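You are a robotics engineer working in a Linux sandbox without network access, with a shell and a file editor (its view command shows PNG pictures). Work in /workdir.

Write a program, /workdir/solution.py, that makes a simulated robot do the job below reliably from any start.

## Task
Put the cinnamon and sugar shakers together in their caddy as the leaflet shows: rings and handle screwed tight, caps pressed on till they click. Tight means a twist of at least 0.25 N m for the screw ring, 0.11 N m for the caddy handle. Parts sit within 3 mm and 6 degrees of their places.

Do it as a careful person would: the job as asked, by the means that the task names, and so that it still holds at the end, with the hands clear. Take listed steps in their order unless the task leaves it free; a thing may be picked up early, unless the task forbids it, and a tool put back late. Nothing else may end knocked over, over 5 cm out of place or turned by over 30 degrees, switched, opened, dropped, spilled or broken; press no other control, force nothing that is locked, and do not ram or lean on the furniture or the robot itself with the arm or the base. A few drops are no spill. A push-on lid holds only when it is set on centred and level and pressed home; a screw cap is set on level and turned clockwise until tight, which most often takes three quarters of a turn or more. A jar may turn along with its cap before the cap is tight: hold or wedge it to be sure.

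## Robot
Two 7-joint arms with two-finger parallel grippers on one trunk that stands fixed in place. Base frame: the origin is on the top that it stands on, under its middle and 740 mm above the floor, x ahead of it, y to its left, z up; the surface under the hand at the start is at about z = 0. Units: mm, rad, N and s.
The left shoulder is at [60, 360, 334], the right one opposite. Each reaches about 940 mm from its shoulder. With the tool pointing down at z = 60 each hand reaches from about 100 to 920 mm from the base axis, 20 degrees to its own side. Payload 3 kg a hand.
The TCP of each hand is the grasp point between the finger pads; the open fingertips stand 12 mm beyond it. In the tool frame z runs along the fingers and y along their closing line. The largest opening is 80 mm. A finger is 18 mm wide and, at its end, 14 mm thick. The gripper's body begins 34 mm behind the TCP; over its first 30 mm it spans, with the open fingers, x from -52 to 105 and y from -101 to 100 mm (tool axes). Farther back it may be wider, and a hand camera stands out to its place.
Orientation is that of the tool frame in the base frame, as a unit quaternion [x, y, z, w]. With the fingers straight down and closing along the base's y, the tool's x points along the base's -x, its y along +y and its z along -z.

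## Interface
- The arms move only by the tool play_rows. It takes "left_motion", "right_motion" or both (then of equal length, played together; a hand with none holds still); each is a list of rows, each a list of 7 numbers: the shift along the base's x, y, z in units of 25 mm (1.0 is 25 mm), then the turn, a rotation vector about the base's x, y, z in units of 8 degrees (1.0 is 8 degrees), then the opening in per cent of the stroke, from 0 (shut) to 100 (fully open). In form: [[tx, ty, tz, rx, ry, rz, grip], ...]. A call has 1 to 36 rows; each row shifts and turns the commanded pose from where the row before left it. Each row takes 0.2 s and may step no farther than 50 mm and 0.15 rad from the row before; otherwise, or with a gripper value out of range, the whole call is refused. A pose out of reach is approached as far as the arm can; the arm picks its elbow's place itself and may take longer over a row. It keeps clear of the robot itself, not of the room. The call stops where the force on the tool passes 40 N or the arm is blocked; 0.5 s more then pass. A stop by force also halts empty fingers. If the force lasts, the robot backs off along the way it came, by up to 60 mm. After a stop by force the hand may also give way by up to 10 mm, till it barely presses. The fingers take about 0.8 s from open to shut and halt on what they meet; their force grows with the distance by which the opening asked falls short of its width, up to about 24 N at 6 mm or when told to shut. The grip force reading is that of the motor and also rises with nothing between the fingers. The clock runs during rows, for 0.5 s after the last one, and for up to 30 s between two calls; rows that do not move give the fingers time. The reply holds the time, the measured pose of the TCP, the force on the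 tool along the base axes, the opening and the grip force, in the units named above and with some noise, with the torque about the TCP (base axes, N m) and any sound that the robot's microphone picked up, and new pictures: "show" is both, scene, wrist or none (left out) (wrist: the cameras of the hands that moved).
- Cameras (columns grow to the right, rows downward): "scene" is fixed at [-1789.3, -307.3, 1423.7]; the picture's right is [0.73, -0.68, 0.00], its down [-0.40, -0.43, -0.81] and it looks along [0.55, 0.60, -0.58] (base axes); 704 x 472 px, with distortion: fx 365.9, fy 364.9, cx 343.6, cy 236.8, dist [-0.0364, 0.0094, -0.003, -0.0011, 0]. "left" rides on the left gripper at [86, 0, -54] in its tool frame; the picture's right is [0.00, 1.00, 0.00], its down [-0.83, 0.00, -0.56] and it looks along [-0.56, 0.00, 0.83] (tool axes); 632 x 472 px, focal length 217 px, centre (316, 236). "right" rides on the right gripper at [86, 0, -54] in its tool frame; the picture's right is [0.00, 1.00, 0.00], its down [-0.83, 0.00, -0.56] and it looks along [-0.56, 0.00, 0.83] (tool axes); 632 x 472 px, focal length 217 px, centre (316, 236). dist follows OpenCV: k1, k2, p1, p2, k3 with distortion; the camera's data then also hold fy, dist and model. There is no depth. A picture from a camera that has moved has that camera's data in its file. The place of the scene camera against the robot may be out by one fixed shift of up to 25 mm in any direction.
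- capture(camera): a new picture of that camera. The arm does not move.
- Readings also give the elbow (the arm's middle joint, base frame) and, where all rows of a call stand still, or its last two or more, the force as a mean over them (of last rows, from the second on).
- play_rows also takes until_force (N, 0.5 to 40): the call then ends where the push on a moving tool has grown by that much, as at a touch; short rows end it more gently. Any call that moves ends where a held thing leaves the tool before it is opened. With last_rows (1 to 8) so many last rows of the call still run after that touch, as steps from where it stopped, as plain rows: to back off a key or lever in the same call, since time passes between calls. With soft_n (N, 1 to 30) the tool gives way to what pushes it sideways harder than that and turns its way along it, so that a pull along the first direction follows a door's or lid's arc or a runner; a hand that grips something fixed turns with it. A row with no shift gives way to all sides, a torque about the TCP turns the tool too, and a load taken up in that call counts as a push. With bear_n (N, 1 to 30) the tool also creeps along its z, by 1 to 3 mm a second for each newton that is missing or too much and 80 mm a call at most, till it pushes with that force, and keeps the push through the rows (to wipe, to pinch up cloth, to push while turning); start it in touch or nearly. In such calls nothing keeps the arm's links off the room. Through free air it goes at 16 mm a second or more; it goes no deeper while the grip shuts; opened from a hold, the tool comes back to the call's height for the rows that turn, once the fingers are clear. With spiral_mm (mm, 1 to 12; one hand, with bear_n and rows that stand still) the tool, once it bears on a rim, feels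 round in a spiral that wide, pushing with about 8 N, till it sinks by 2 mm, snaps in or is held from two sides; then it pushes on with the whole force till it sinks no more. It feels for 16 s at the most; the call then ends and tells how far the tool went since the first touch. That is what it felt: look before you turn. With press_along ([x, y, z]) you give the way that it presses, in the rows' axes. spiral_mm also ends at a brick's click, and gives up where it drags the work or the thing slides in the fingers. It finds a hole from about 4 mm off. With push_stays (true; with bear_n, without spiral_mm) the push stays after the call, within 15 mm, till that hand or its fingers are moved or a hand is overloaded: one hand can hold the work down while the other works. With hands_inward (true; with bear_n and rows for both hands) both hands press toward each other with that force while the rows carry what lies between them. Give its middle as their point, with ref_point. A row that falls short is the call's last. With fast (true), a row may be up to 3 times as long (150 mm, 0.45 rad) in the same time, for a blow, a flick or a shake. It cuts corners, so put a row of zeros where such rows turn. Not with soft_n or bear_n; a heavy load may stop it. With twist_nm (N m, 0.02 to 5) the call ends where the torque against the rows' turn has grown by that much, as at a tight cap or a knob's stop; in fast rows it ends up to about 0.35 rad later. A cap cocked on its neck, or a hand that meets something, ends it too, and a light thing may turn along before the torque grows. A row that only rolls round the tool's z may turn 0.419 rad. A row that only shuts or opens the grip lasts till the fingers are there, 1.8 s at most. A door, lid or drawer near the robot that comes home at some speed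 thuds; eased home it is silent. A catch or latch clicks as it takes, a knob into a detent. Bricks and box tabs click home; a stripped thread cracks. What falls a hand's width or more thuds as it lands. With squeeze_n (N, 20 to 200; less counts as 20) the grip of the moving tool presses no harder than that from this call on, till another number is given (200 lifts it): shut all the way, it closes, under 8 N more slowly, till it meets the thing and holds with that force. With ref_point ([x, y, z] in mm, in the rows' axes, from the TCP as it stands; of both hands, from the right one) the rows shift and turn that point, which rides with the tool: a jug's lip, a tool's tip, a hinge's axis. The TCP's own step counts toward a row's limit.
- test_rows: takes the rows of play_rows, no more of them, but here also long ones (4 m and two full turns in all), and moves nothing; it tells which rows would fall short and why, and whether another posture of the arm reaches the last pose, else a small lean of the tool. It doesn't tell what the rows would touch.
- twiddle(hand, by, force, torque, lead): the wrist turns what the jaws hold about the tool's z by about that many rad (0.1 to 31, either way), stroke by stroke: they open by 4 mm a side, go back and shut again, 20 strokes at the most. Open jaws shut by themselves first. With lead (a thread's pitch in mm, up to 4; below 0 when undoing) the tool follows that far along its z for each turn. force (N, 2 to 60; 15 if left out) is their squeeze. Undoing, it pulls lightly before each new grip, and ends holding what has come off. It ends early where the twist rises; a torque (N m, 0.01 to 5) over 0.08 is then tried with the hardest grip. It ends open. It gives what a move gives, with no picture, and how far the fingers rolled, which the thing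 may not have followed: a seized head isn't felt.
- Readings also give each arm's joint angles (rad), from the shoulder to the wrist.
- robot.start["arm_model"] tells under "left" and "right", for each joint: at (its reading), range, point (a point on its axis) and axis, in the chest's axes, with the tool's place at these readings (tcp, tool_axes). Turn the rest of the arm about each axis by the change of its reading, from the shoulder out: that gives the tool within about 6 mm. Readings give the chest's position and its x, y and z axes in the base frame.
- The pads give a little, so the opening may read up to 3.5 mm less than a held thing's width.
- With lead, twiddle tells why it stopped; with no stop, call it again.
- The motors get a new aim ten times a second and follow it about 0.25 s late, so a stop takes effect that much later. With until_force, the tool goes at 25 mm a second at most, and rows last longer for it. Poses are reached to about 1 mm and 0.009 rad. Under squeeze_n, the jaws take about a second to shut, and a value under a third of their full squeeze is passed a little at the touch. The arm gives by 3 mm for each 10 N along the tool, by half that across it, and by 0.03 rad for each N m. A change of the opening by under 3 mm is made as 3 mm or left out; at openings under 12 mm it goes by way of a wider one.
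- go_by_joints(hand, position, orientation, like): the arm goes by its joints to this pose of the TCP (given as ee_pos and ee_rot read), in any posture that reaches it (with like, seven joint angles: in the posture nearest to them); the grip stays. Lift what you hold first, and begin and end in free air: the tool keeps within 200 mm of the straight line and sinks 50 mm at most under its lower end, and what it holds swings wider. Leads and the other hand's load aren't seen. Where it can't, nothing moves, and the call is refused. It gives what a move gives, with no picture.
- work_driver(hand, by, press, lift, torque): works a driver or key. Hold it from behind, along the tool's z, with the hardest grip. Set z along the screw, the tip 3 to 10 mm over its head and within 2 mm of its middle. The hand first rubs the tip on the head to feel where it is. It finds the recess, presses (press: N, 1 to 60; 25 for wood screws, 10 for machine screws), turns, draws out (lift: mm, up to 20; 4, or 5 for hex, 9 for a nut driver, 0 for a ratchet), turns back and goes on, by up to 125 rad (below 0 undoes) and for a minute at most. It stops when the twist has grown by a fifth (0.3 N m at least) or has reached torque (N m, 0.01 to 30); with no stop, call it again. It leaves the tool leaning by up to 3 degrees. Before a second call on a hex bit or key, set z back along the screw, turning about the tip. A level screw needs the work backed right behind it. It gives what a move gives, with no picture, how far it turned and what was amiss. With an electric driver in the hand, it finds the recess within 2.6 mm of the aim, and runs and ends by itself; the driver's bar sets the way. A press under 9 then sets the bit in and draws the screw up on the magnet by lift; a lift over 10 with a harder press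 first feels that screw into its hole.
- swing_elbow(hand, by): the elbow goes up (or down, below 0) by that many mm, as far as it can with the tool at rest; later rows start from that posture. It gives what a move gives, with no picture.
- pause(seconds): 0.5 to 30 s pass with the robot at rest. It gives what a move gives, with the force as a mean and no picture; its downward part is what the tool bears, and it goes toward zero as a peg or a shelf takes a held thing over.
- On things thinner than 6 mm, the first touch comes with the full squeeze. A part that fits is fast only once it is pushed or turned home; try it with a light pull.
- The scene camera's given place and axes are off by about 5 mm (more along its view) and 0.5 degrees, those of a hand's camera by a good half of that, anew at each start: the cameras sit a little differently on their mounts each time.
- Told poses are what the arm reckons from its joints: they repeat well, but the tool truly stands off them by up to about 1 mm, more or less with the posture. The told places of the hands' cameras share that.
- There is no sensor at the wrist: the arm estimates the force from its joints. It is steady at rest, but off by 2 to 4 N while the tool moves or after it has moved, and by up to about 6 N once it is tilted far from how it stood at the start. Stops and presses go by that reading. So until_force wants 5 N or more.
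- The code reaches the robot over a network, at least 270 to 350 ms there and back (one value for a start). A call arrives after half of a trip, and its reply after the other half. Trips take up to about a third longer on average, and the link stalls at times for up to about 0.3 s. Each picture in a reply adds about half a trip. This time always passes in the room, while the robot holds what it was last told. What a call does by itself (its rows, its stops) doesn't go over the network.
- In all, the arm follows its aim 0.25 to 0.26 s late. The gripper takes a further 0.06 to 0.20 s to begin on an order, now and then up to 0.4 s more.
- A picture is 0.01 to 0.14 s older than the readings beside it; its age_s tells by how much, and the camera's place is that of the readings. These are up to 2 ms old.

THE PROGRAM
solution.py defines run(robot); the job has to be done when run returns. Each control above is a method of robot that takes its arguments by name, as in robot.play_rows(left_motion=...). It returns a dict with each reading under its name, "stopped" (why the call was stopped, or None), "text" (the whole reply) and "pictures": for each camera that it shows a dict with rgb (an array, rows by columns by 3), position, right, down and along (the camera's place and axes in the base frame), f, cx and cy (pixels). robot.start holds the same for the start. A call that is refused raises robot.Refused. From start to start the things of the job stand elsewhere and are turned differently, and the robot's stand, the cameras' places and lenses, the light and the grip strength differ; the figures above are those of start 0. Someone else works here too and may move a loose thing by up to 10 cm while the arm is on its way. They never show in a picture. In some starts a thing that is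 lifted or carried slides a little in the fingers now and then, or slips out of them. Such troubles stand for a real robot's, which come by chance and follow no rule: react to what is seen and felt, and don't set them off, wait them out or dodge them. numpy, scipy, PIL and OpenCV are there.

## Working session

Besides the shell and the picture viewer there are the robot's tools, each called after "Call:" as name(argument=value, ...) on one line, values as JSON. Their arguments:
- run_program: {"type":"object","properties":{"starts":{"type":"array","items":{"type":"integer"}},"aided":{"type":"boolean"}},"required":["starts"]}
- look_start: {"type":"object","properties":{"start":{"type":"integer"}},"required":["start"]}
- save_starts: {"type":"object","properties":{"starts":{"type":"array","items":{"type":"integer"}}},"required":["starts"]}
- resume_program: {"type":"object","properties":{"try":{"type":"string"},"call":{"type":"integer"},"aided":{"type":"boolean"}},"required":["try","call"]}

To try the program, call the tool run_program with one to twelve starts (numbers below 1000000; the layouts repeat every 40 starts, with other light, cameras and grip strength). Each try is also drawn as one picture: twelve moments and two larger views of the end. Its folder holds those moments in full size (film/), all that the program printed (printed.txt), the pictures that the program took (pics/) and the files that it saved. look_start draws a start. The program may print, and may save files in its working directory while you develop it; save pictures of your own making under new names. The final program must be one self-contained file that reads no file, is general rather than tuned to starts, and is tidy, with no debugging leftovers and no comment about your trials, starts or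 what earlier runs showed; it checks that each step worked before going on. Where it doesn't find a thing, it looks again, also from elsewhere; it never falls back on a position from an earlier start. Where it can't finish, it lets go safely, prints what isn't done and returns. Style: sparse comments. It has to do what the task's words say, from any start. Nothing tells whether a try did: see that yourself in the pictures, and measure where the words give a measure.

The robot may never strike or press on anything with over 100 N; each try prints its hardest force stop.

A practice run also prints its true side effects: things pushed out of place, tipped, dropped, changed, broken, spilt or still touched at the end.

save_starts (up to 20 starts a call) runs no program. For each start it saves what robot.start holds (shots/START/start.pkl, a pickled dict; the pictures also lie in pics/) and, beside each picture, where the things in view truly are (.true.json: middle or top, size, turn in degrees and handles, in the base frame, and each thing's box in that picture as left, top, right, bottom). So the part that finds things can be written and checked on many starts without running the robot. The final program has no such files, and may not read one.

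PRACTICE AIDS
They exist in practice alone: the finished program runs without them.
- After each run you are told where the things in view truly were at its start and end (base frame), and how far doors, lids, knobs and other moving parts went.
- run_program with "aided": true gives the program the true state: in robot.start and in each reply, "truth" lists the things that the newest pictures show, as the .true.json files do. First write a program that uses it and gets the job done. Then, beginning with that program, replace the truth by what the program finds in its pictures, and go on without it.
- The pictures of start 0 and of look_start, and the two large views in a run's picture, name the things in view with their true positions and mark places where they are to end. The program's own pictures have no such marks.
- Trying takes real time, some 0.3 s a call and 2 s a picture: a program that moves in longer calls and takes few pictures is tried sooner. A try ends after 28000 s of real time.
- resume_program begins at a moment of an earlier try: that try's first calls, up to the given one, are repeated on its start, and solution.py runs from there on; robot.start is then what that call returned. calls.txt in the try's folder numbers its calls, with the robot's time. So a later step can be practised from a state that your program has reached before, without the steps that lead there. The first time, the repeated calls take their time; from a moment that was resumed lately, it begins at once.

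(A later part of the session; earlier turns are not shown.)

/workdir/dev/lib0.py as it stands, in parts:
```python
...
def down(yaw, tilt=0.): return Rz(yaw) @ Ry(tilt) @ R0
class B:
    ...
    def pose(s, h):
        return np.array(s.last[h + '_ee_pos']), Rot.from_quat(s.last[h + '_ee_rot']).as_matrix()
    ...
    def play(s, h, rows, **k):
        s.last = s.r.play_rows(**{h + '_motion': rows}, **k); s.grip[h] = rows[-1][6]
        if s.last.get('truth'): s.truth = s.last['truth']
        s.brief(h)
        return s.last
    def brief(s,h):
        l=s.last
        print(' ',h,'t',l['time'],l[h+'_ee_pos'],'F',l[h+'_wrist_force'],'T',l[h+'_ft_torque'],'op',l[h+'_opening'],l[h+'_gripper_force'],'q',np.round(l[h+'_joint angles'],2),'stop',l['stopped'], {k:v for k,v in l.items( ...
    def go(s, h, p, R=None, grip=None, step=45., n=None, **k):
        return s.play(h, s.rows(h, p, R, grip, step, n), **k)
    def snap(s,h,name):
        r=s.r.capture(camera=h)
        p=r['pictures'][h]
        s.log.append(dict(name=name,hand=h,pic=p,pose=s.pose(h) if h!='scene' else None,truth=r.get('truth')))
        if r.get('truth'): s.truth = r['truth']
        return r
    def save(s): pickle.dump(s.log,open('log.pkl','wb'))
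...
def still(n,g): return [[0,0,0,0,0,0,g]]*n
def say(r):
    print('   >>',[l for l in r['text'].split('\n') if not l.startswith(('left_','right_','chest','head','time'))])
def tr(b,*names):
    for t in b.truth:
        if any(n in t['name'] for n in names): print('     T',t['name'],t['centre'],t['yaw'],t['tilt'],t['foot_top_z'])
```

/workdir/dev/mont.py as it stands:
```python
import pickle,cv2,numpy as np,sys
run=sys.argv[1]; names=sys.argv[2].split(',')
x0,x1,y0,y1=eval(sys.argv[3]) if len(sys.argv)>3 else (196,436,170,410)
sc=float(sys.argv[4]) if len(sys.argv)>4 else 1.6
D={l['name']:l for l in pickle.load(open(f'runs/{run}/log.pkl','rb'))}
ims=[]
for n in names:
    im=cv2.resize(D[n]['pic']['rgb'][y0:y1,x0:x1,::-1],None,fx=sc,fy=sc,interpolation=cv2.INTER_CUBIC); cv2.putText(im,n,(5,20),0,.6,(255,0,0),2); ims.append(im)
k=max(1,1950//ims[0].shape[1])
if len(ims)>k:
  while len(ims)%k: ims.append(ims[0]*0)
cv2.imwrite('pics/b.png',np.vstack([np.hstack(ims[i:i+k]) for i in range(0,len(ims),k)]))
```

```bash
cd /workdir; tail -1 runs/010_start4/calls.txt; python3 dev/mont.py 010_start4 h1,h3,t1,s "(100,550,0,440)" 1.05
```

```text
113 180.7 s capture
```

View /workdir/pics/b.png

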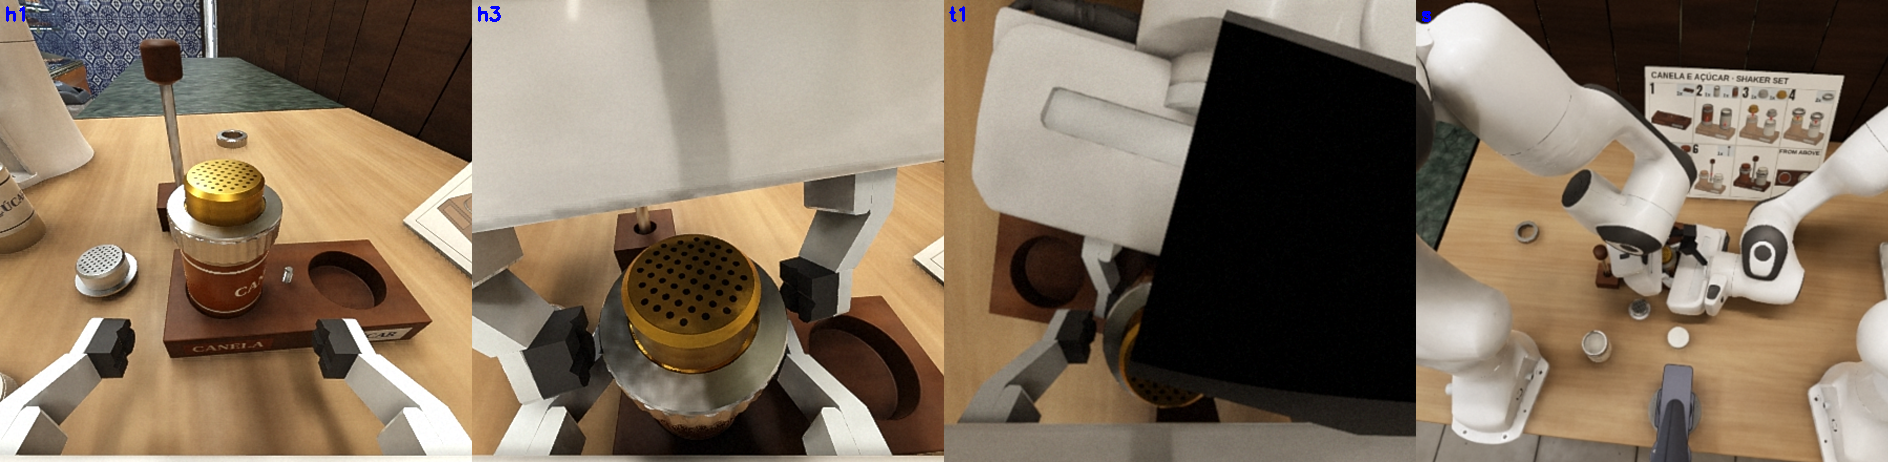

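```bash
cd /workdir; cat > dev/e6.py <<'E'
def run(robot):
    b=B(robot); b.grip['left']=0
    b.brief=lambda h:None
    b.play('left',still(1,0))
    def rep(r,k):
        R=Rot.from_quat(r['left_ee_rot']).as_matrix(); R2=Rot.from_quat(r['right_ee_rot']).as_matrix()
        print(k,'yaw %.2f %.2f'%(np.degrees(np.arctan2(R[1,1],R[0,1])),np.degrees(np.arctan2(R2[1,1],R2[0,1]))),r['left_ee_pos'],'LF',r['left_wrist_force'],'LT',r['left_ft_torque'],'RF',r['right_wrist_force'],'RT',r['right_ft_torque'],r['left_opening'],r['stopped'] and r['stopped'][:80],[l for l in r['text'].split('\n') if not l.startswith(('left','right','chest','head','time'))])
    rep(robot.pause(seconds=1),'p')
    for i in range(14):
        r=b.play('left',[[0,0,0,0,0,-0.125,0]]*3+still(4,0)); rep(r,i)
        if i%3==2:
            b.snap('right',f't{i}'); print([(t['name'][:6],t['centre'],t['yaw']) for t in b.truth if abs(t['centre'][1]-50)<10])
        if r['stopped']: break
    b.save()
E
cat dev/lib0.py dev/e6.py > solution.py
```

```text
(no output)
```

Call:
resume_program(try="runs/010_start4", call=113, aided=true)

```text
start 4: the program ran to its end; ended at 218 s after 20 calls; force stops 0; side effects: duo cinnamon is still touched; duo ring1 is still touched; picture: runs/011_start4/film.png
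truly, at the start (base frame, mm): shaker caddy middle [340.0, 49.0, 19.0], turned -6.0 degrees; cinnamon shaker middle [188.0, -172.0, 41.0], turned -20.0 degrees; gold sieve middle [370.0, -118.0, 12.0], turned -164.0 degrees; sugar shaker middle [104.0, 165.0, 41.0], turned 67.0 degrees; silver sieve middle [204.0, 96.0, 12.0], turned -48.0 degrees; screw ring middle [400.0, -224.0, 7.0], turned -164.0 degrees; brown cap middle [272.0, -207.0, 8.0], turned 159.0 degrees; screw ring middle [368.0, 389.0, 7.0], turned 180.0 degrees; white cap middle [148.0, 6.0, 8.0], turned -113.0 degrees; caddy handle middle [272.0, 174.0, 77.0], turned 90.0 degrees; leaflet middle [608.0, -87.0, 133.0], turned -88.0 degrees; handle holder middle [272.0, 174.0, 15.0], turned -90.0 degrees; candied cherry middle [373.0, -495.0, 14.0], turned 20.0 degrees; candied orange middle [374.0, -563.0, 12.0], turned -15.0 degrees; candied cherry middle [317.0, -498.0, 14.0], turned -1.0 degrees
truly, at the end (base frame, mm): shaker caddy middle [340.0, 49.0, 19.0], turned -6.0 degrees; cinnamon shaker middle [296.0, 53.0, 49.0], turned -156.0 degrees; gold sieve middle [296.0, 53.0, 96.0], turned 108.0 degrees; sugar shaker middle [104.0, 165.0, 41.0], turned 67.0 degrees; silver sieve middle [204.0, 96.0, 12.0], turned -48.0 degrees; screw ring middle [296.0, 52.0, 86.0], turned -80.0 degrees; brown cap middle [272.0, -207.0, 8.0], turned 159.0 degrees; screw ring middle [368.0, 389.0, 7.0], turned 180.0 degrees; white cap middle [148.0, 6.0, 8.0], turned -113.0 degrees; caddy handle middle [272.0, 174.0, 77.0], turned 90.0 degrees; handle holder middle [272.0, 174.0, 15.0], turned -90.0 degrees; leaflet middle [608.0, -87.0, 133.0], turned -88.0 degrees
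-0.51] 53.9 None []
1 yaw -179.80 -11.14 [296.1, 52.8, 91.2] LF [-1.8, -4.5, -0.8] LT [0.47, 0.41, 0.27] RF [1.8, -1.4, 2.7] RT [-0.21, -0.15, -0.49] 53.9 None []
2 yaw 177.50 -11.24 [296.1, 53.2, 91.2] LF [-1.7, -3.9, -0.6] LT [0.46, 0.39, 0.43] RF [1.7, -2.1, 2.5] RT [-0.22, -0.15, -0.61] 53.9 None []
[('shaker', [340.0, 49.0, 19.0], -6.0), ('cinnam', [296.0, 53.0, 49.0], -128.0), ('gold s', [296.0, 53.0, 96.0], 137.0), ('screw ', [296.0, 52.0, 86.0], -48.0)]
3 yaw 174.59 -11.47 [296.1, 52.8, 91.3] LF [-1.8, -3.6, -1.4] LT [0.68, 0.26, 0.71] RF [0.6, -2.1, 3.5] RT [-0.39, -0.07, -0.82] 53.9 None []
4 yaw 171.64 -11.58 [296.0, 52.8, 91.2] LF [0.0, -2.9, -0.9] LT [0.61, 0.4, 0.68] RF [-0.4, -1.8, 2.4] RT [-0.28, -0.21, -0.84] 53.9 None []
5 yaw 168.44 -11.05 [295.9, 52.9, 91.2] LF [0.4, -2.5, 0.4] LT [0.7, 0.41, 0.23] RF [-0.6, -1.5, 1.6] RT [-0.41, -0.24, -0.38] 53.9 None []
[('shaker', [340.0, 49.0, 19.0], -6.0), ('cinnam', [296.0, 53.0, 49.0], -135.0), ('gold s', [296.0, 53.0, 96.0], 130.0), ('screw ', [296.0, 52.0, 86.0], -57.0)]
6 yaw 165.38 -11.36 [296.2, 52.8, 91.2] LF [0.0, -3.0, -0.1] LT [0.51, 0.38, 0.5] RF [1.1, -2.2, 1.3] RT [-0.3, -0.18, -0.7] 53.9 None []
7 yaw 162.56 -11.43 [296.4, 53.1, 91.2] LF [-0.9, -2.0, 0.5] LT [0.45, 0.27, 0.63] RF [1.7, -2.5, 1.6] RT [-0.2, -0.09, -0.79] 53.9 None []
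8 yaw 159.09 -11.02 [295.9, 52.3, 91.2] LF [-1.0, -4.1, -0.8] LT [0.49, 0.37, 0.39] RF [1.4, -0.8, 1.6] RT [-0.39, -0.16, -0.52] 53.9 None []
[('shaker', [340.0, 49.0, 19.0], -6.0), ('cinnam', [296.0, 52.0, 49.0], -143.0), ('gold s', [296.0, 52.0, 96.0], 121.0), ('screw ', [296.0, 52.0, 86.0], -66.0)]
9 yaw 156.28 -11.20 [296.0, 52.2, 91.2] LF [-2.0, -4.0, -0.1] LT [0.61, 0.29, 0.58] RF [1.2, -1.0, 1.7] RT [-0.39, -0.12, -0.71] 53.9 None []
10 yaw 153.88 -11.58 [296.1, 52.4, 91.2] LF [-1.8, -1.9, -0.8] LT [0.36, 0.12, 0.9] RF [0.9, -2.1, 2.5] RT [-0.44, -0.09, -0.85] 53.9 None []
11 yaw 150.96 -11.59 [296.4, 52.7, 91.2] LF [-4.4, -2.9, 0.2] LT [0.57, 0.1, 0.84] RF [0.8, -1.2, 2.4] RT [-0.57, -0.04, -0.87] 53.9 None []
[('shaker', [340.0, 49.0, 19.0], -6.0), ('cinnam', [296.0, 52.0, 49.0], -150.0), ('gold s', [296.0, 52.0, 96.0], 114.0), ('screw ', [296.0, 52.0, 86.0], -74.0)]
12 yaw 147.33 -11.18 [295.9, 52.8, 91.2] LF [0.3, -2.4, -0.2] LT [0.51, 0.42, 0.49] RF [-0.3, -2.3, 2.6] RT [-0.45, -0.19, -0.65] 53.9 None []
13 yaw 144.52 -11.30 [295.8, 52.8, 91.2] LF [0.3, -2.9, 0.0] LT [0.5, 0.22, 0.56] RF [-0.1, -1.5, 2.4] RT [-0.39, -0.08, -0.7] 53.9 None []
```

```bash
cd /workdir; tail -1 runs/011_start4/calls.txt; cat > dev/e7.py <<'E'
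def run(robot):
    b=B(robot); rad=np.radians
    c=np.array([296.,52.5,0])
    def gj(h,p,R,q):
        b.last=robot.go_by_joints(hand=h,position=list(p),orientation=list(Rot.from_matrix(R).as_quat()),like=list(q)); b.brief(h)
    b.play('left',still(1,85)); b.play('right',still(1,85))
    p,R=b.pose('right'); b.go('right',p-R[:,2]*70)
    b.go('left',c+[0,0,230])
    b.go('right',p-R[:,2]*90+[0,0,120])
    gj('right',[400,-450,300],down(0),[0,-.3,0,2.4,0,1,0])
    y=rad(-45)
    gj('left',[272,-150,220],down(y),[.9,0.2,0.2,2.1,0,.8,0.5])
    b.go('left',[272,-207,60],down(y),grip=100)
    b.go('left',[272,-207,14],down(y),step=10)
    b.play('left',still(1,0))
    b.go('left',[272,-207,140],down(y))
    b.go('left',c+[0,0,140],down(y))
    b.go('left',c+[0,0,126],down(y))
    b.snap('left','cap_over'); tr(b,'brown','gold')
    say(b.go('left',c+[0,0,100],down(y),step=2,until_force=6))
    b.snap('left','cap_on'); tr(b,'brown','gold')
    for i in range(8):
        r=b.play('left',[[0,0,-1.2/25,0,0,0,0]]+still(3,0)); say(r)
        if r['stopped'] or r['left_wrist_force'][2]>28: break
    b.snap('left','cap_home'); tr(b,'brown','gold')
    b.play('left',still(1,85))
    b.go('left',c+[0,0,230])
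    b.go('left',[400,50,300],down(0))
    b.go('left',[400,450,300],down(0))
    y=rad(84)
    b.go('right',[380,-100,300],down(y/2),grip=70)
    b.go('right',[272,174,220],down(y))
    b.go('right',[272,174,136],down(y),step=20)
    b.snap('right','handle_pre')
    b.play('right',still(1,0))
    b.snap('right','handle_g');tr(b,'handle')
    b.go('right',[272,174,200],down(y),step=20)
    b.go('right',[340,49,250],down(y),step=20)
    b.go('right',[340,49,176],down(y),step=20)
    b.go('right',[340,49,176],down(y),step=20)
    b.snap('right','handle_over');tr(b,'handle')
    say(b.go('right',[340,49,155],down(y),step=2,until_force=6))
    b.snap('right','handle_on');tr(b,'handle')
    b.save()
E
cat dev/lib0.py dev/e7.py > solution.py
```

```text
133 217.5 s play_rows
```

Call:
resume_program(try="runs/011_start4", call=133, aided=true)

```text
start 4: the program ran to its end; ended at 287 s after 42 calls; force stops 0; side effects: duo handle is still touched; picture: runs/012_start4/film.png
truly, at the start (base frame, mm): shaker caddy middle [340.0, 49.0, 19.0], turned -6.0 degrees; cinnamon shaker middle [188.0, -172.0, 41.0], turned -20.0 degrees; gold sieve middle [370.0, -118.0, 12.0], turned -164.0 degrees; sugar shaker middle [104.0, 165.0, 41.0], turned 67.0 degrees; silver sieve middle [204.0, 96.0, 12.0], turned -48.0 degrees; screw ring middle [400.0, -224.0, 7.0], turned -164.0 degrees; brown cap middle [272.0, -207.0, 8.0], turned 159.0 degrees; screw ring middle [368.0, 389.0, 7.0], turned 180.0 degrees; white cap middle [148.0, 6.0, 8.0], turned -113.0 degrees; caddy handle middle [272.0, 174.0, 77.0], turned 90.0 degrees; leaflet middle [608.0, -87.0, 133.0], turned -88.0 degrees; handle holder middle [272.0, 174.0, 15.0], turned -90.0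 degrees; candied cherry middle [373.0, -495.0, 14.0], turned 20.0 degrees; candied orange middle [374.0, -563.0, 12.0], turned -15.0 degrees; candied cherry middle [317.0, -498.0, 14.0], turned -1.0 degrees
truly, at the end (base frame, mm): shaker caddy middle [340.0, 49.0, 19.0], turned -5.0 degrees; cinnamon shaker middle [296.0, 53.0, 49.0], turned -154.0 degrees; gold sieve middle [296.0, 53.0, 96.0], turned 110.0 degrees; sugar shaker middle [104.0, 165.0, 41.0], turned 67.0 degrees; silver sieve middle [204.0, 96.0, 12.0], turned -48.0 degrees; screw ring middle [296.0, 53.0, 86.0], turned -78.0 degrees; brown cap middle [296.0, 53.0, 104.0], turned 159.0 degrees; screw ring middle [368.0, 389.0, 7.0], turned 180.0 degrees; white cap middle [148.0, 6.0, 8.0], turned -113.0 degrees; caddy handle middle [340.0, 50.0, 102.0], turned 91.0 degrees; handle holder middle [272.0, 174.0, 15.0], turned -90.0 degrees; leaflet middle [608.0, -87.0, 133.0], turned -88.0 degrees
op 68.4 0.1 q [ 0.75 -0.33  0.17  2.72  0.08  0.75  0.07] stop None {}
  left t 264.0 [400.6, 49.6, 299.5] F [-1.0, -3.6, 2.0] T [0.2, -0.03, -0.23] op 68.4 0.1 q [ 0.55 -0.22  0.18  2.4   0.06  0.96  0.7 ] stop None {}
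  left t 266.9 [399.3, 450.2, 300.3] F [-1.0, -4.4, 0.8] T [0.6, -0.14, 0.03] op 68.4 0.0 q [ 0.16 -0.63 -0.4   2.71 -0.27  1.04 -0.04] stop None {}
  right t 269.3 [379.5, -99.7, 299.6] F [-0.3, -1.7, -0.4] T [0.11, -0.14, 0.13] op 56.0 0.0 q [ 0.48 -0.38  0.2   2.55  0.09  0.96 -0.12] stop None {}
  right t 271.7 [271.7, 174.1, 219.6] F [-0.8, -1.4, 1.4] T [0.0, -0.12, 0.19] op 56.0 0.1 q [ 0.74  0.24  0.47  2.09 -0.14  0.84 -0.18] stop None {}
  right t 273.6 [272.7, 173.2, 137.1] F [-1.2, -0.1, 1.7] T [0.0, -0.13, 0.15] op 56.0 0.1 q [ 0.78  0.39  0.41  2.13 -0.26  0.67 -0.1 ] stop None {}
  right t 275.6 [272.6, 173.3, 136.4] F [-1.1, -0.2, 1.2] T [0.01, -0.12, 0.15] op 27.5 32.0 q [ 0.78  0.4   0.41  2.13 -0.26  0.66 -0.1 ] stop None {}
     T caddy handle [272.0, 174.0, 77.0] 90.0 0 [5.0, 148.0]
     T handle holder [272.0, 174.0, 15.0] -90.0 0 [0.0, 30.0]
  right t 277.7 [272.0, 174.1, 200.2] F [-0.7, -0.3, -1.4] T [0.0, -0.11, -0.07] op 27.8 32.0 q [ 0.74  0.27  0.46  2.11 -0.17  0.8  -0.15] stop None {}
  right t 280.1 [339.7, 49.5, 249.9] F [-1.3, -0.3, -0.3] T [-0.07, -0.17, 0.1] op 27.8 31.9 q [ 0.57 -0.05  0.4   2.35  0.03  0.83 -0.52] stop None {}
  right t 281.8 [340.4, 49.6, 175.7] F [-0.5, -0.7, 1.2] T [0.04, -0.12, 0.15] op 27.8 32.7 q [ 0.57  0.1   0.4   2.4  -0.07  0.64 -0.45] stop None {}
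  right t 282.8 [340.3, 48.3, 175.8] F [-1.0, -0.2, 0.9] T [0.03, -0.15, 0.14] op 27.8 32.0 q [ 0.57  0.1   0.4   2.41 -0.06  0.64 -0.45] stop None {}
     T caddy handle [340.0, 50.0, 116.0] 91.0 0 [44.0, 188.0]
     T handle holder [272.0, 174.0, 15.0] -90.0 0 [0.0, 30.0]
  right t 286.2 [340.5, 49.1, 161.6] F [-1.2, -2.3, 0.6] T [0.09, -0.09, 0.21] op 27.8 32.1 q [ 0.57  0.14  0.39  2.41 -0.09  0.61 -0.44] stop stopped in row 10 (right hand): the force on the tool changed by as much as was asked; the commanded pose now lies on the row's line, as far along as the tool got {}
   >> ["right joints allow a turn about the tool's z of: [2.443, -3.84]", "stopped in row 10 (right hand): the force on the tool changed by as much as was asked; the commanded pose now lies on the row's line, as far along as the tool got"]
     T caddy handle [340.0, 50.0, 102.0] 91.0 0 [30.0, 173.0]
     T handle holder [272.0, 174.0, 15.0] -90.0 0 [0.0, 30.0]
```

```bash
cd /workdir; sed "s/stop None {}//; s/q \[.*\]//" runs/012_start4/printed.txt | grep -v "joints allow a turn about the tool's z of: [^']*\"\]$" | cut -c1-200 | sed -n 12,38p; tail -1 runs/012_start4/calls.txt; python3 dev/mont.py 012_start4 cap_over,cap_on,cap_home,handle_g,handle_over,handle_on "(226,406,60,410)" 1.75
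cat > dev/e8.py <<'E'
def run(robot):
    b=B(robot); b.grip['right']=0
    b.brief=lambda h:None
    def rep(r,k):
        R=Rot.from_quat(r['right_ee_rot']).as_matrix()
        print(k,'yaw %.1f'%(np.degrees(np.arctan2(R[1,1],R[0,1]))),r['right_ee_pos'],'RF',r['right_wrist_force'],'RT',r['right_ft_torque'],r['right_opening'],r['stopped'] and r['stopped'][:70],[l for l in r['text'].split('\n') if not l.startswith(('left','right','chest','head','time','stop'))],[(t['name'][:6],t['centre'],t['yaw']) for t in r['truth'] if abs(t['centre'][1]-50)<10 and 'caddy' in t['name']])
    for k in range(8):
      for i in range(3):
        r=b.play('right',[[0,0,0,0,0,-1,0]]*8+still(2,0),bear_n=8,twist_nm=0.25); rep(r,i)
        if r['stopped']: return
      b.play('right',still(1,50)); b.play('right',[[0,0,0,0,0,2,50]]*12); b.play('right',still(1,0))
E
cat dev/lib0.py dev/e8.py > solution.py
```

```text
  left t 240.9 [296.0, 52.6, 140.7] F [-2.4, -3.7, 0.1] T [0.53, -0.38, -0.24] op 43.5 31.9  
  left t 242.0 [296.1, 52.0, 125.6] F [-0.4, -2.7, 1.2] T [0.34, 0.04, 0.05] op 43.5 31.7  
     T gold sieve [295.0, 54.0, 95.0] 109.0 0 [84.0, 107.0]
     T brown cap [297.0, 52.0, 120.0] 159.0 0 [112.0, 129.0]
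  left t 244.8 [296.4, 51.9, 117.4] F [0.7, -3.2, 0.6] T [0.43, 0.08, -0.05] op 43.5 31.6  stop stopped in row 7 (left hand): the force on the tool changed by as much as was asked; the commanded pose 
   >> ["left joints allow a turn about the tool's z of: [3.665, -1.92]", "stopped in row 7 (left hand): the force on the tool changed by as much as was asked; the commanded pose now lies on the row's 
     T gold sieve [295.0, 54.0, 95.0] 109.0 0 [84.0, 107.0]
     T brown cap [297.0, 52.0, 113.0] 159.0 6 [102.0, 124.0]
  left t 246.9 [296.3, 52.2, 116.6] F [0.3, -2.8, 0.8] T [0.35, 0.03, 0.02] op 43.5 31.7  
  left t 248.5 [296.2, 52.2, 116.4] F [-0.2, -1.9, 3.5] T [0.37, 0.1, 0.01] op 43.5 31.1  
  left t 250.2 [296.1, 52.1, 114.1] F [0.3, -2.3, 0.6] T [0.34, 0.1, 0.09] op 43.5 31.7  
  left t 251.8 [296.1, 52.3, 113.3] F [0.0, -1.9, 0.5] T [0.3, 0.03, 0.05] op 43.5 31.5  
  left t 253.5 [296.1, 52.4, 112.1] F [1.0, -1.9, 0.3] T [0.42, 0.15, 0.0] op 43.5 31.4  
  left t 255.1 [296.3, 52.3, 111.0] F [1.2, -1.8, 0.6] T [0.35, 0.16, 0.03] op 43.5 31.3  
  left t 256.7 [296.3, 52.2, 110.7] F [-0.3, -2.5, 3.0] T [0.4, 0.03, 0.0] op 43.5 31.6  
  left t 258.4 [296.6, 51.9, 110.2] F [-0.1, -2.5, 4.1] T [0.39, 0.04, -0.02] op 43.5 31.1  
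     T gold sieve [296.0, 52.0, 96.0] 109.0 1 [84.0, 108.0]
     T brown cap [297.0, 52.0, 105.0] 159.0 6 [94.0, 116.0]
  left t 260.5 [296.6, 52.0, 109.9] F [-0.4, -2.1, 1.2] T [0.22, 0.08, -0.05] op 68.4 0.0  
  left t 261.9 [295.3, 53.0, 228.4] F [1.1, -3.4, -1.8] T [0.44, 0.04, -0.19] op 68.4 0.1  
  left t 264.0 [400.6, 49.6, 299.5] F [-1.0, -3.6, 2.0] T [0.2, -0.03, -0.23] op 68.4 0.1  
  left t 266.9 [399.3, 450.2, 300.3] F [-1.0, -4.4, 0.8] T [0.6, -0.14, 0.03] op 68.4 0.0  
  right t 269.3 [379.5, -99.7, 299.6] F [-0.3, -1.7, -0.4] T [0.11, -0.14, 0.13] op 56.0 0.0  
  right t 271.7 [271.7, 174.1, 219.6] F [-0.8, -1.4, 1.4] T [0.0, -0.12, 0.19] op 56.0 0.1  
  right t 273.6 [272.7, 173.2, 137.1] F [-1.2, -0.1, 1.7] T [0.0, -0.13, 0.15] op 56.0 0.1  
  right t 275.6 [272.6, 173.3, 136.4] F [-1.1, -0.2, 1.2] T [0.01, -0.12, 0.15] op 27.5 32.0  
     T caddy handle [272.0, 174.0, 77.0] 90.0 0 [5.0, 148.0]
175 286.6 s capture
```

View /workdir/pics/b.png

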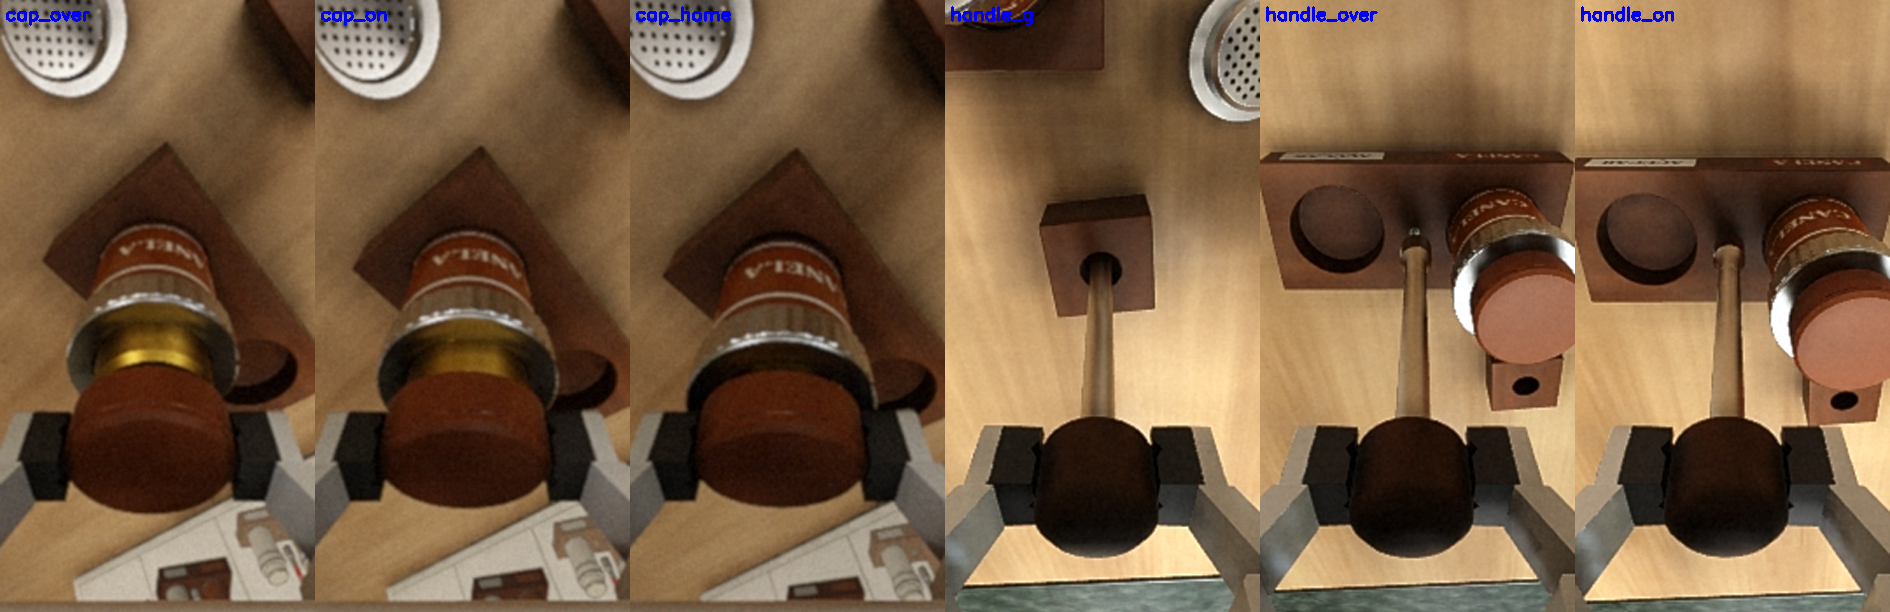

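Call:
resume_program(try="runs/012_start4", call=175, aided=true)

```text
start 4: the program ran to its end; ended at 295 s after 3 calls; force stops 1, the hardest at 49 N; side effects: duo handle is still touched; picture: runs/013_start4/film.png
truly, at the start (base frame, mm): shaker caddy middle [340.0, 49.0, 19.0], turned -6.0 degrees; cinnamon shaker middle [188.0, -172.0, 41.0], turned -20.0 degrees; gold sieve middle [370.0, -118.0, 12.0], turned -164.0 degrees; sugar shaker middle [104.0, 165.0, 41.0], turned 67.0 degrees; silver sieve middle [204.0, 96.0, 12.0], turned -48.0 degrees; screw ring middle [400.0, -224.0, 7.0], turned -164.0 degrees; brown cap middle [272.0, -207.0, 8.0], turned 159.0 degrees; screw ring middle [368.0, 389.0, 7.0], turned 180.0 degrees; white cap middle [148.0, 6.0, 8.0], turned -113.0 degrees; caddy handle middle [272.0, 174.0, 77.0], turned 90.0 degrees; leaflet middle [608.0, -87.0, 133.0], turned -88.0 degrees; handle holder middle [272.0, 174.0, 15.0], turned -90.0 degrees; candied cherry middle [373.0, -495.0, 14.0], turned 20.0 degrees; candied orange middle [374.0, -563.0, 12.0], turned -15.0 degrees; candied cherry middle [317.0, -498.0, 14.0], turned -1.0 degrees
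truly, at the end (base frame, mm): shaker caddy middle [339.0, 50.0, 19.0], turned -6.0 degrees; cinnamon shaker middle [295.0, 54.0, 49.0], turned -155.0 degrees; gold sieve middle [295.0, 55.0, 96.0], turned 109.0 degrees; sugar shaker middle [104.0, 165.0, 41.0], turned 67.0 degrees; silver sieve middle [204.0, 96.0, 12.0], turned -48.0 degrees; screw ring middle [295.0, 54.0, 86.0], turned -79.0 degrees; brown cap middle [295.0, 54.0, 104.0], turned 159.0 degrees; screw ring middle [368.0, 389.0, 7.0], turned 180.0 degrees; white cap middle [148.0, 6.0, 8.0], turned -113.0 degrees; caddy handle middle [339.0, 50.0, 101.0], turned -62.0 degrees; handle holder middle [272.0, 174.0, 15.0], turned -90.0 degrees; leaflet middle [608.0, -87.0, 133.0], turned -88.0 degrees
0 yaw 110.4 [339.8, 49.0, 162.0] RF [-1.2, -1.4, 6.4] RT [-0.2, -0.07, 0.06] 27.8 None [] [('shaker', [340.0, 49.0, 19.0], -6.0), ('caddy ', [340.0, 49.0, 102.0], 27.0)]
1 yaw 46.2 [339.9, 49.3, 161.5] RF [-1.5, -3.0, 7.6] RT [0.22, -0.2, 0.07] 27.8 None [] [('shaker', [340.0, 50.0, 19.0], -6.0), ('caddy ', [340.0, 50.0, 101.0], -37.0)]
2 yaw 16.7 [339.7, 48.6, 158.8] RF [-3.8, 0.5, 2.1] RT [0.07, -0.39, 0.1] 27.5 stopped in row 6 (right hand): the force on the tool passed its limit  [] [('shaker', [339.0, 50.0, 19.0], -6.0), ('caddy ', [339.0, 50.0, 101.0], -62.0)]
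```

```bash
cd /workdir; cat > dev/e8.py <<'E'
def run(robot):
    b=B(robot); b.grip['right']=0
    b.brief=lambda h:None
    def rep(r,k):
        R=Rot.from_quat(r['right_ee_rot']).as_matrix()
        print(k,r['time'],'yaw %.1f'%(np.degrees(np.arctan2(R[1,1],R[0,1]))),r['right_ee_pos'],'RF',r['right_wrist_force'],'RT',r['right_ft_torque'],r['right_opening'],np.round(r['right_joint angles'],2),r['stopped'],[l for l in r['text'].split('\n') if not l.startswith(('left','right_','chest','head','time','stop'))])
    for i in range(3):
        r=b.play('right',[[0,0,0,0,0,-1,0]]*8+still(2,0),bear_n=8,twist_nm=0.25); rep(r,i)
        if r['stopped']: break
    b.snap('right','a'); b.snap('scene','s'); b.save()
E
cat dev/lib0.py dev/e8.py > solution.py
```

```text
(no output)
```

Call:
resume_program(try="runs/012_start4", call=175, aided=true)

```text
start 4: the program ran to its end; ended at 296 s after 5 calls; force stops 1, the hardest at 49 N; side effects: duo handle is still touched; picture: runs/014_start4/film.png
truly, at the start (base frame, mm): shaker caddy middle [340.0, 49.0, 19.0], turned -6.0 degrees; cinnamon shaker middle [188.0, -172.0, 41.0], turned -20.0 degrees; gold sieve middle [370.0, -118.0, 12.0], turned -164.0 degrees; sugar shaker middle [104.0, 165.0, 41.0], turned 67.0 degrees; silver sieve middle [204.0, 96.0, 12.0], turned -48.0 degrees; screw ring middle [400.0, -224.0, 7.0], turned -164.0 degrees; brown cap middle [272.0, -207.0, 8.0], turned 159.0 degrees; screw ring middle [368.0, 389.0, 7.0], turned 180.0 degrees; white cap middle [148.0, 6.0, 8.0], turned -113.0 degrees; caddy handle middle [272.0, 174.0, 77.0], turned 90.0 degrees; leaflet middle [608.0, -87.0, 133.0], turned -88.0 degrees; handle holder middle [272.0, 174.0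, 15.0], turned -90.0 degrees; candied cherry middle [373.0, -495.0, 14.0], turned 20.0 degrees; candied orange middle [374.0, -563.0, 12.0], turned -15.0 degrees; candied cherry middle [317.0, -498.0, 14.0], turned -1.0 degrees
truly, at the end (base frame, mm): shaker caddy middle [339.0, 50.0, 19.0], turned -6.0 degrees; cinnamon shaker middle [295.0, 54.0, 49.0], turned -155.0 degrees; sugar shaker middle [104.0, 165.0, 41.0], turned 67.0 degrees; silver sieve middle [204.0, 96.0, 12.0], turned -48.0 degrees; screw ring middle [295.0, 54.0, 86.0], turned -79.0 degrees; brown cap middle [295.0, 54.0, 104.0], turned 159.0 degrees; screw ring middle [368.0, 389.0, 7.0], turned 180.0 degrees; white cap middle [148.0, 6.0, 8.0], turned -113.0 degrees; caddy handle middle [339.0, 50.0, 101.0], turned -62.0 degrees; handle holder middle [272.0, 174.0, 15.0], turned -90.0 degrees; leaflet middle [608.0, -87.0, 133.0], turned -88.0 degrees
0 289.7 yaw 110.4 [340.0, 48.8, 162.1] RF [-1.2, -1.4, 6.4] RT [-0.2, -0.07, 0.06] 27.8 [ 0.66  0.13  0.3   2.41 -0.08  0.62  0.67] None ["right joints allow a turn about the tool's z of: [1.396, -4.887]"]
1 293.4 yaw 46.2 [339.8, 49.4, 161.7] RF [-1.5, -3.0, 7.6] RT [0.22, -0.2, 0.07] 27.8 [ 0.75  0.13  0.22  2.4  -0.05  0.61  1.77] None ["right joints allow a turn about the tool's z of: [0.349, -6.109]"]
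2 295.2 yaw 16.8 [339.6, 48.5, 158.8] RF [-3.8, 0.5, 2.1] RT [0.07, -0.39, 0.1] 27.5 [ 1.37  0.15 -0.4   2.4   0.18  0.64  2.1 ] stopped in row 6 (right hand): the force on the tool passed its limit at 49 N (the readings are from after the stop); the commanded pose is now the measured one ["right joints allow a turn about the tool's z of: [0.0, -5.76]"]
```

```bash
cd /workdir; cat > dev/e8.py <<'E'
def run(robot):
    b=B(robot); b.grip['right']=0
    b.brief=lambda h:None
    def rep(r,k):
        R=Rot.from_quat(r['right_ee_rot']).as_matrix()
        print(k,'yaw %.1f'%(np.degrees(np.arctan2(R[1,1],R[0,1]))),r['right_ee_pos'],'F',r['right_wrist_force'],'Tz',r['right_ft_torque'][2],r['right_joint angles'][6],r['stopped'] and r['stopped'][:60],[l for l in r['text'].split('\n') if not l.startswith(('left','right','chest','head','time','stop'))],[(t['centre'][2],t['yaw']) for t in r['truth'] if abs(t['centre'][1]-50)<10 and 'caddy' in t['name']])
    r=b.play('right',[[0,0,0,0,0,-1,0]]*12+still(2,0),bear_n=8,twist_nm=0.25); rep(r,0)
    def back():
      b.play('right',still(1,50)); b.play('right',[[0,0,0,0,0,2,50]]*12); b.play('right',still(1,0))
    for k in range(8):
      back()
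      for i in range(2):
        r=b.play('right',[[0,0,0,0,0,-1,0]]*12+still(2,0),bear_n=8,twist_nm=0.25); rep(r,i)
        if r['stopped']: break
      if r['stopped']: break
    back()
    rep(b.last,'back')
    for i in range(14):
        r=b.play('right',[[0,0,0,0,0,-.25,0]]*3+still(4,0),bear_n=12+i); rep(r,i)
E
cat dev/lib0.py dev/e8.py > solution.py
```

```text
(no output)
```

Call:
resume_program(try="runs/012_start4", call=175, aided=true)

```text
start 4: the program ran to its end; ended at 446 s after 58 calls; force stops 0; side effects: duo handle is still touched; picture: runs/015_start4/film.png
truly, at the start (base frame, mm): shaker caddy middle [340.0, 49.0, 19.0], turned -6.0 degrees; cinnamon shaker middle [188.0, -172.0, 41.0], turned -20.0 degrees; gold sieve middle [370.0, -118.0, 12.0], turned -164.0 degrees; sugar shaker middle [104.0, 165.0, 41.0], turned 67.0 degrees; silver sieve middle [204.0, 96.0, 12.0], turned -48.0 degrees; screw ring middle [400.0, -224.0, 7.0], turned -164.0 degrees; brown cap middle [272.0, -207.0, 8.0], turned 159.0 degrees; screw ring middle [368.0, 389.0, 7.0], turned 180.0 degrees; white cap middle [148.0, 6.0, 8.0], turned -113.0 degrees; caddy handle middle [272.0, 174.0, 77.0], turned 90.0 degrees; leaflet middle [608.0, -87.0, 133.0], turned -88.0 degrees; handle holder middle [272.0, 174.0, 15.0], turned -90.0 degrees; candied cherry middle [373.0, -495.0, 14.0], turned 20.0 degrees; candied orange middle [374.0, -563.0, 12.0], turned -15.0 degrees; candied cherry middle [317.0, -498.0, 14.0], turned -1.0 degrees
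truly, at the end (base frame, mm): shaker caddy middle [341.0, 50.0, 19.0], turned -11.0 degrees; cinnamon shaker middle [297.0, 58.0, 49.0], turned -160.0 degrees; gold sieve middle [297.0, 58.0, 95.0], turned 103.0 degrees; sugar shaker middle [104.0, 165.0, 41.0], turned 67.0 degrees; silver sieve middle [204.0, 96.0, 12.0], turned -48.0 degrees; screw ring middle [297.0, 58.0, 86.0], turned -84.0 degrees; brown cap middle [297.0, 58.0, 104.0], turned 153.0 degrees; screw ring middle [368.0, 389.0, 7.0], turned 180.0 degrees; white cap middle [148.0, 6.0, 8.0], turned -113.0 degrees; caddy handle middle [341.0, 50.0, 98.0], turned 30.0 degrees; handle holder middle [272.0, 174.0, 15.0], turned -90.0 degrees; leaflet middle [608.0, -87.0, 133.0], turned -88.0 degrees
 1.246 None [] [(19.0, -5.0), (99.0, -53.0)]
0 yaw 174.0 [341.7, 48.5, 140.3] F [4.5, -4.0, 7.1] Tz 0.1 -0.375 None [] [(20.0, -10.0), (99.0, -151.0)]
1 yaw 78.1 [342.1, 48.7, 140.0] F [3.0, -4.8, 7.0] Tz 0.1 1.246 None [] [(20.0, -11.0), (99.0, 113.0)]
0 yaw 174.4 [342.1, 50.0, 136.3] F [5.1, 1.1, 8.8] Tz 0.07 -0.363 None [] [(19.0, -10.0), (99.0, 96.0)]
1 yaw 78.5 [342.3, 48.0, 135.9] F [3.1, -4.6, 8.2] Tz 0.15 1.236 None [] [(19.0, -11.0), (98.0, 0.0)]
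0 yaw 174.4 [340.6, 49.4, 135.9] F [0.5, -2.7, 8.4] Tz 0.09 -0.36 None [] [(19.0, -11.0), (99.0, 52.0)]
1 yaw 78.5 [341.0, 48.3, 135.5] F [2.1, -2.8, 7.1] Tz 0.13 1.244 None [] [(19.0, -11.0), (98.0, -44.0)]
0 yaw 174.5 [340.4, 49.6, 135.8] F [-0.2, -2.8, 7.8] Tz 0.22 -0.36 None [] [(19.0, -11.0), (98.0, 28.0)]
1 yaw 78.1 [341.5, 48.6, 135.6] F [3.3, -4.8, 8.4] Tz 0.12 1.251 None [] [(19.0, -11.0), (98.0, -68.0)]
back yaw -89.5 [339.0, 49.1, 135.9] F [-3.7, -5.1, 11.0] Tz 0.11 -1.95 None [] [(19.0, -11.0), (99.0, 114.0)]
0 yaw -95.8 [339.2, 49.6, 136.0] F [-4.7, -5.1, 12.7] Tz 0.18 -1.845 None [] [(19.0, -11.0), (99.0, 108.0)]
1 yaw -101.8 [339.1, 49.2, 135.8] F [-3.4, -1.4, 10.1] Tz 0.13 -1.747 None [] [(19.0, -11.0), (99.0, 102.0)]
2 yaw -107.5 [339.2, 49.6, 135.8] F [-4.8, -5.6, 14.3] Tz 0.05 -1.653 None [] [(19.0, -11.0), (99.0, 96.0)]
3 yaw -113.7 [339.3, 49.6, 135.8] F [-4.7, -2.7, 16.1] Tz 0.05 -1.552 None [] [(19.0, -11.0), (99.0, 90.0)]
4 yaw -119.5 [339.5, 49.5, 135.9] F [-2.4, -3.0, 14.8] Tz 0.1 -1.454 None [] [(19.0, -11.0), (99.0, 84.0)]
5 yaw -125.6 [339.6, 49.6, 135.9] F [-4.4, -4.0, 18.3] Tz 0.07 -1.351 None [] [(19.0, -11.0), (99.0, 78.0)]
6 yaw -131.7 [339.7, 49.8, 135.9] F [-3.8, -3.8, 19.5] Tz 0.09 -1.251 None [] [(19.0, -11.0), (99.0, 72.0)]
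7 yaw -137.6 [339.9, 49.9, 135.8] F [-5.8, -6.2, 19.0] Tz 0.03 -1.15 None [] [(19.0, -11.0), (99.0, 66.0)]
8 yaw -143.6 [339.9, 50.3, 135.7] F [-5.1, -4.5, 19.3] Tz 0.06 -1.051 None [] [(19.0, -11.0), (99.0, 60.0)]
9 yaw -149.5 [340.1, 50.4, 135.7] F [-4.0, -4.3, 19.9] Tz 0.05 -0.955 None [] [(19.0, -11.0), (99.0, 54.0)]
10 yaw -155.6 [340.2, 50.5, 135.7] F [-3.1, -5.3, 23.1] Tz 0.13 -0.85 None [] [(19.0, -11.0), (98.0, 48.0)]
11 yaw -161.6 [340.4, 50.6, 135.7] F [-4.4, -4.6, 23.2] Tz 0.23 -0.752 None [] [(19.0, -11.0), (98.0, 42.0)]
12 yaw -167.8 [340.7, 50.6, 136.0] F [-3.8, -4.9, 23.0] Tz 0.14 -0.651 None [] [(19.0, -11.0), (98.0, 36.0)]
13 yaw -173.8 [340.8, 50.7, 135.9] F [-2.4, -6.0, 25.7] Tz 0.12 -0.55 None [] [(19.0, -11.0), (98.0, 30.0)]
```

```bash
cd /workdir; head -13 runs/015_start4/printed.txt | cut -c1-170
```

```text
0 yaw 78.0 [340.1, 49.0, 162.0] F [-3.3, -3.6, 7.8] Tz 0.06 1.23 None [] [(19.0, -6.0), (101.0, -5.0)]
0 yaw 174.2 [340.5, 49.0, 158.7] F [-2.5, -3.1, 8.2] Tz 0.05 -0.41 None [] [(19.0, -6.0), (101.0, -101.0)]
1 yaw 78.3 [340.8, 48.7, 158.5] F [-0.3, -2.0, 8.8] Tz 0.04 1.232 None [] [(19.0, -5.0), (101.0, 163.0)]
0 yaw 174.1 [340.2, 49.5, 153.9] F [0.3, -2.8, 8.1] Tz 0.06 -0.396 None [] [(19.0, -5.0), (101.0, 67.0)]
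1 yaw 78.2 [340.8, 48.9, 153.8] F [0.0, -2.1, 7.9] Tz 0.12 1.237 None [] [(19.0, -5.0), (100.0, -29.0)]
0 yaw 174.2 [340.2, 49.3, 150.4] F [0.5, 0.7, 7.1] Tz 0.11 -0.393 None [] [(19.0, -5.0), (100.0, -125.0)]
1 yaw 78.3 [341.0, 48.5, 150.2] F [0.3, -2.9, 8.0] Tz 0.11 1.239 None [] [(19.0, -5.0), (100.0, 139.0)]
0 yaw 174.2 [340.3, 49.6, 147.0] F [-0.6, -2.2, 8.2] Tz 0.14 -0.384 None [] [(19.0, -5.0), (99.0, 43.0)]
1 yaw 78.0 [341.3, 48.5, 146.6] F [-0.1, -2.1, 9.7] Tz 0.06 1.246 None [] [(19.0, -5.0), (99.0, -53.0)]
0 yaw 174.0 [341.7, 48.5, 140.3] F [4.5, -4.0, 7.1] Tz 0.1 -0.375 None [] [(20.0, -10.0), (99.0, -151.0)]
1 yaw 78.1 [342.1, 48.7, 140.0] F [3.0, -4.8, 7.0] Tz 0.1 1.246 None [] [(20.0, -11.0), (99.0, 113.0)]
0 yaw 174.4 [342.1, 50.0, 136.3] F [5.1, 1.1, 8.8] Tz 0.07 -0.363 None [] [(19.0, -10.0), (99.0, 96.0)]
1 yaw 78.5 [342.3, 48.0, 135.9] F [3.1, -4.6, 8.2] Tz 0.15 1.236 None [] [(19.0, -11.0), (98.0, 0.0)]
```

```bash
cd /workdir; cat > dev/e8.py <<'E'
def run(robot):
    b=B(robot); b.grip['right']=0
    b.brief=lambda h:None
    def rep(r,k):
        R=Rot.from_quat(r['right_ee_rot']).as_matrix()
        print(k,'yaw %.1f'%(np.degrees(np.arctan2(R[1,1],R[0,1]))),r['right_ee_pos'],'F',r['right_wrist_force'],'Tz',r['right_ft_torque'][2],r['right_joint angles'][6],r['stopped'] and r['stopped'][:60],[l for l in r['text'].split('\n') if not l.startswith(('left','right','chest','head','time','stop'))],[(t['centre'][2],t['yaw']) for t in r['truth'] if abs(t['centre'][1]-50)<10 and 'caddy' in t['name']])
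    r=b.play('right',[[0,0,0,0,0,-1,0]]*12+still(2,0),bear_n=8,twist_nm=0.25); rep(r,0)
    def back(n=12):
      z=b.pose('right')[0][2]
      b.play('right',still(1,50)); dz=z-b.pose('right')[0][2]; b.play('right',[[0,0,dz/25/n,0,0,2,50]]*n); b.play('right',still(1,0))
    for k in range(10):
      back()
      r=b.play('right',[[0,0,0,0,0,-1,0]]*24+still(2,0),bear_n=8,twist_nm=0.2); rep(r,k)
      if r['stopped']: break
    back(5)
    rep(b.last,'back')
    for i in range(14):
        r=b.play('right',[[0,0,0,0,0,-.125,0]]*3+still(4,0),bear_n=12+i); rep(r,i)
E
cat dev/lib0.py dev/e8.py > solution.py
```

```text
(no output)
```

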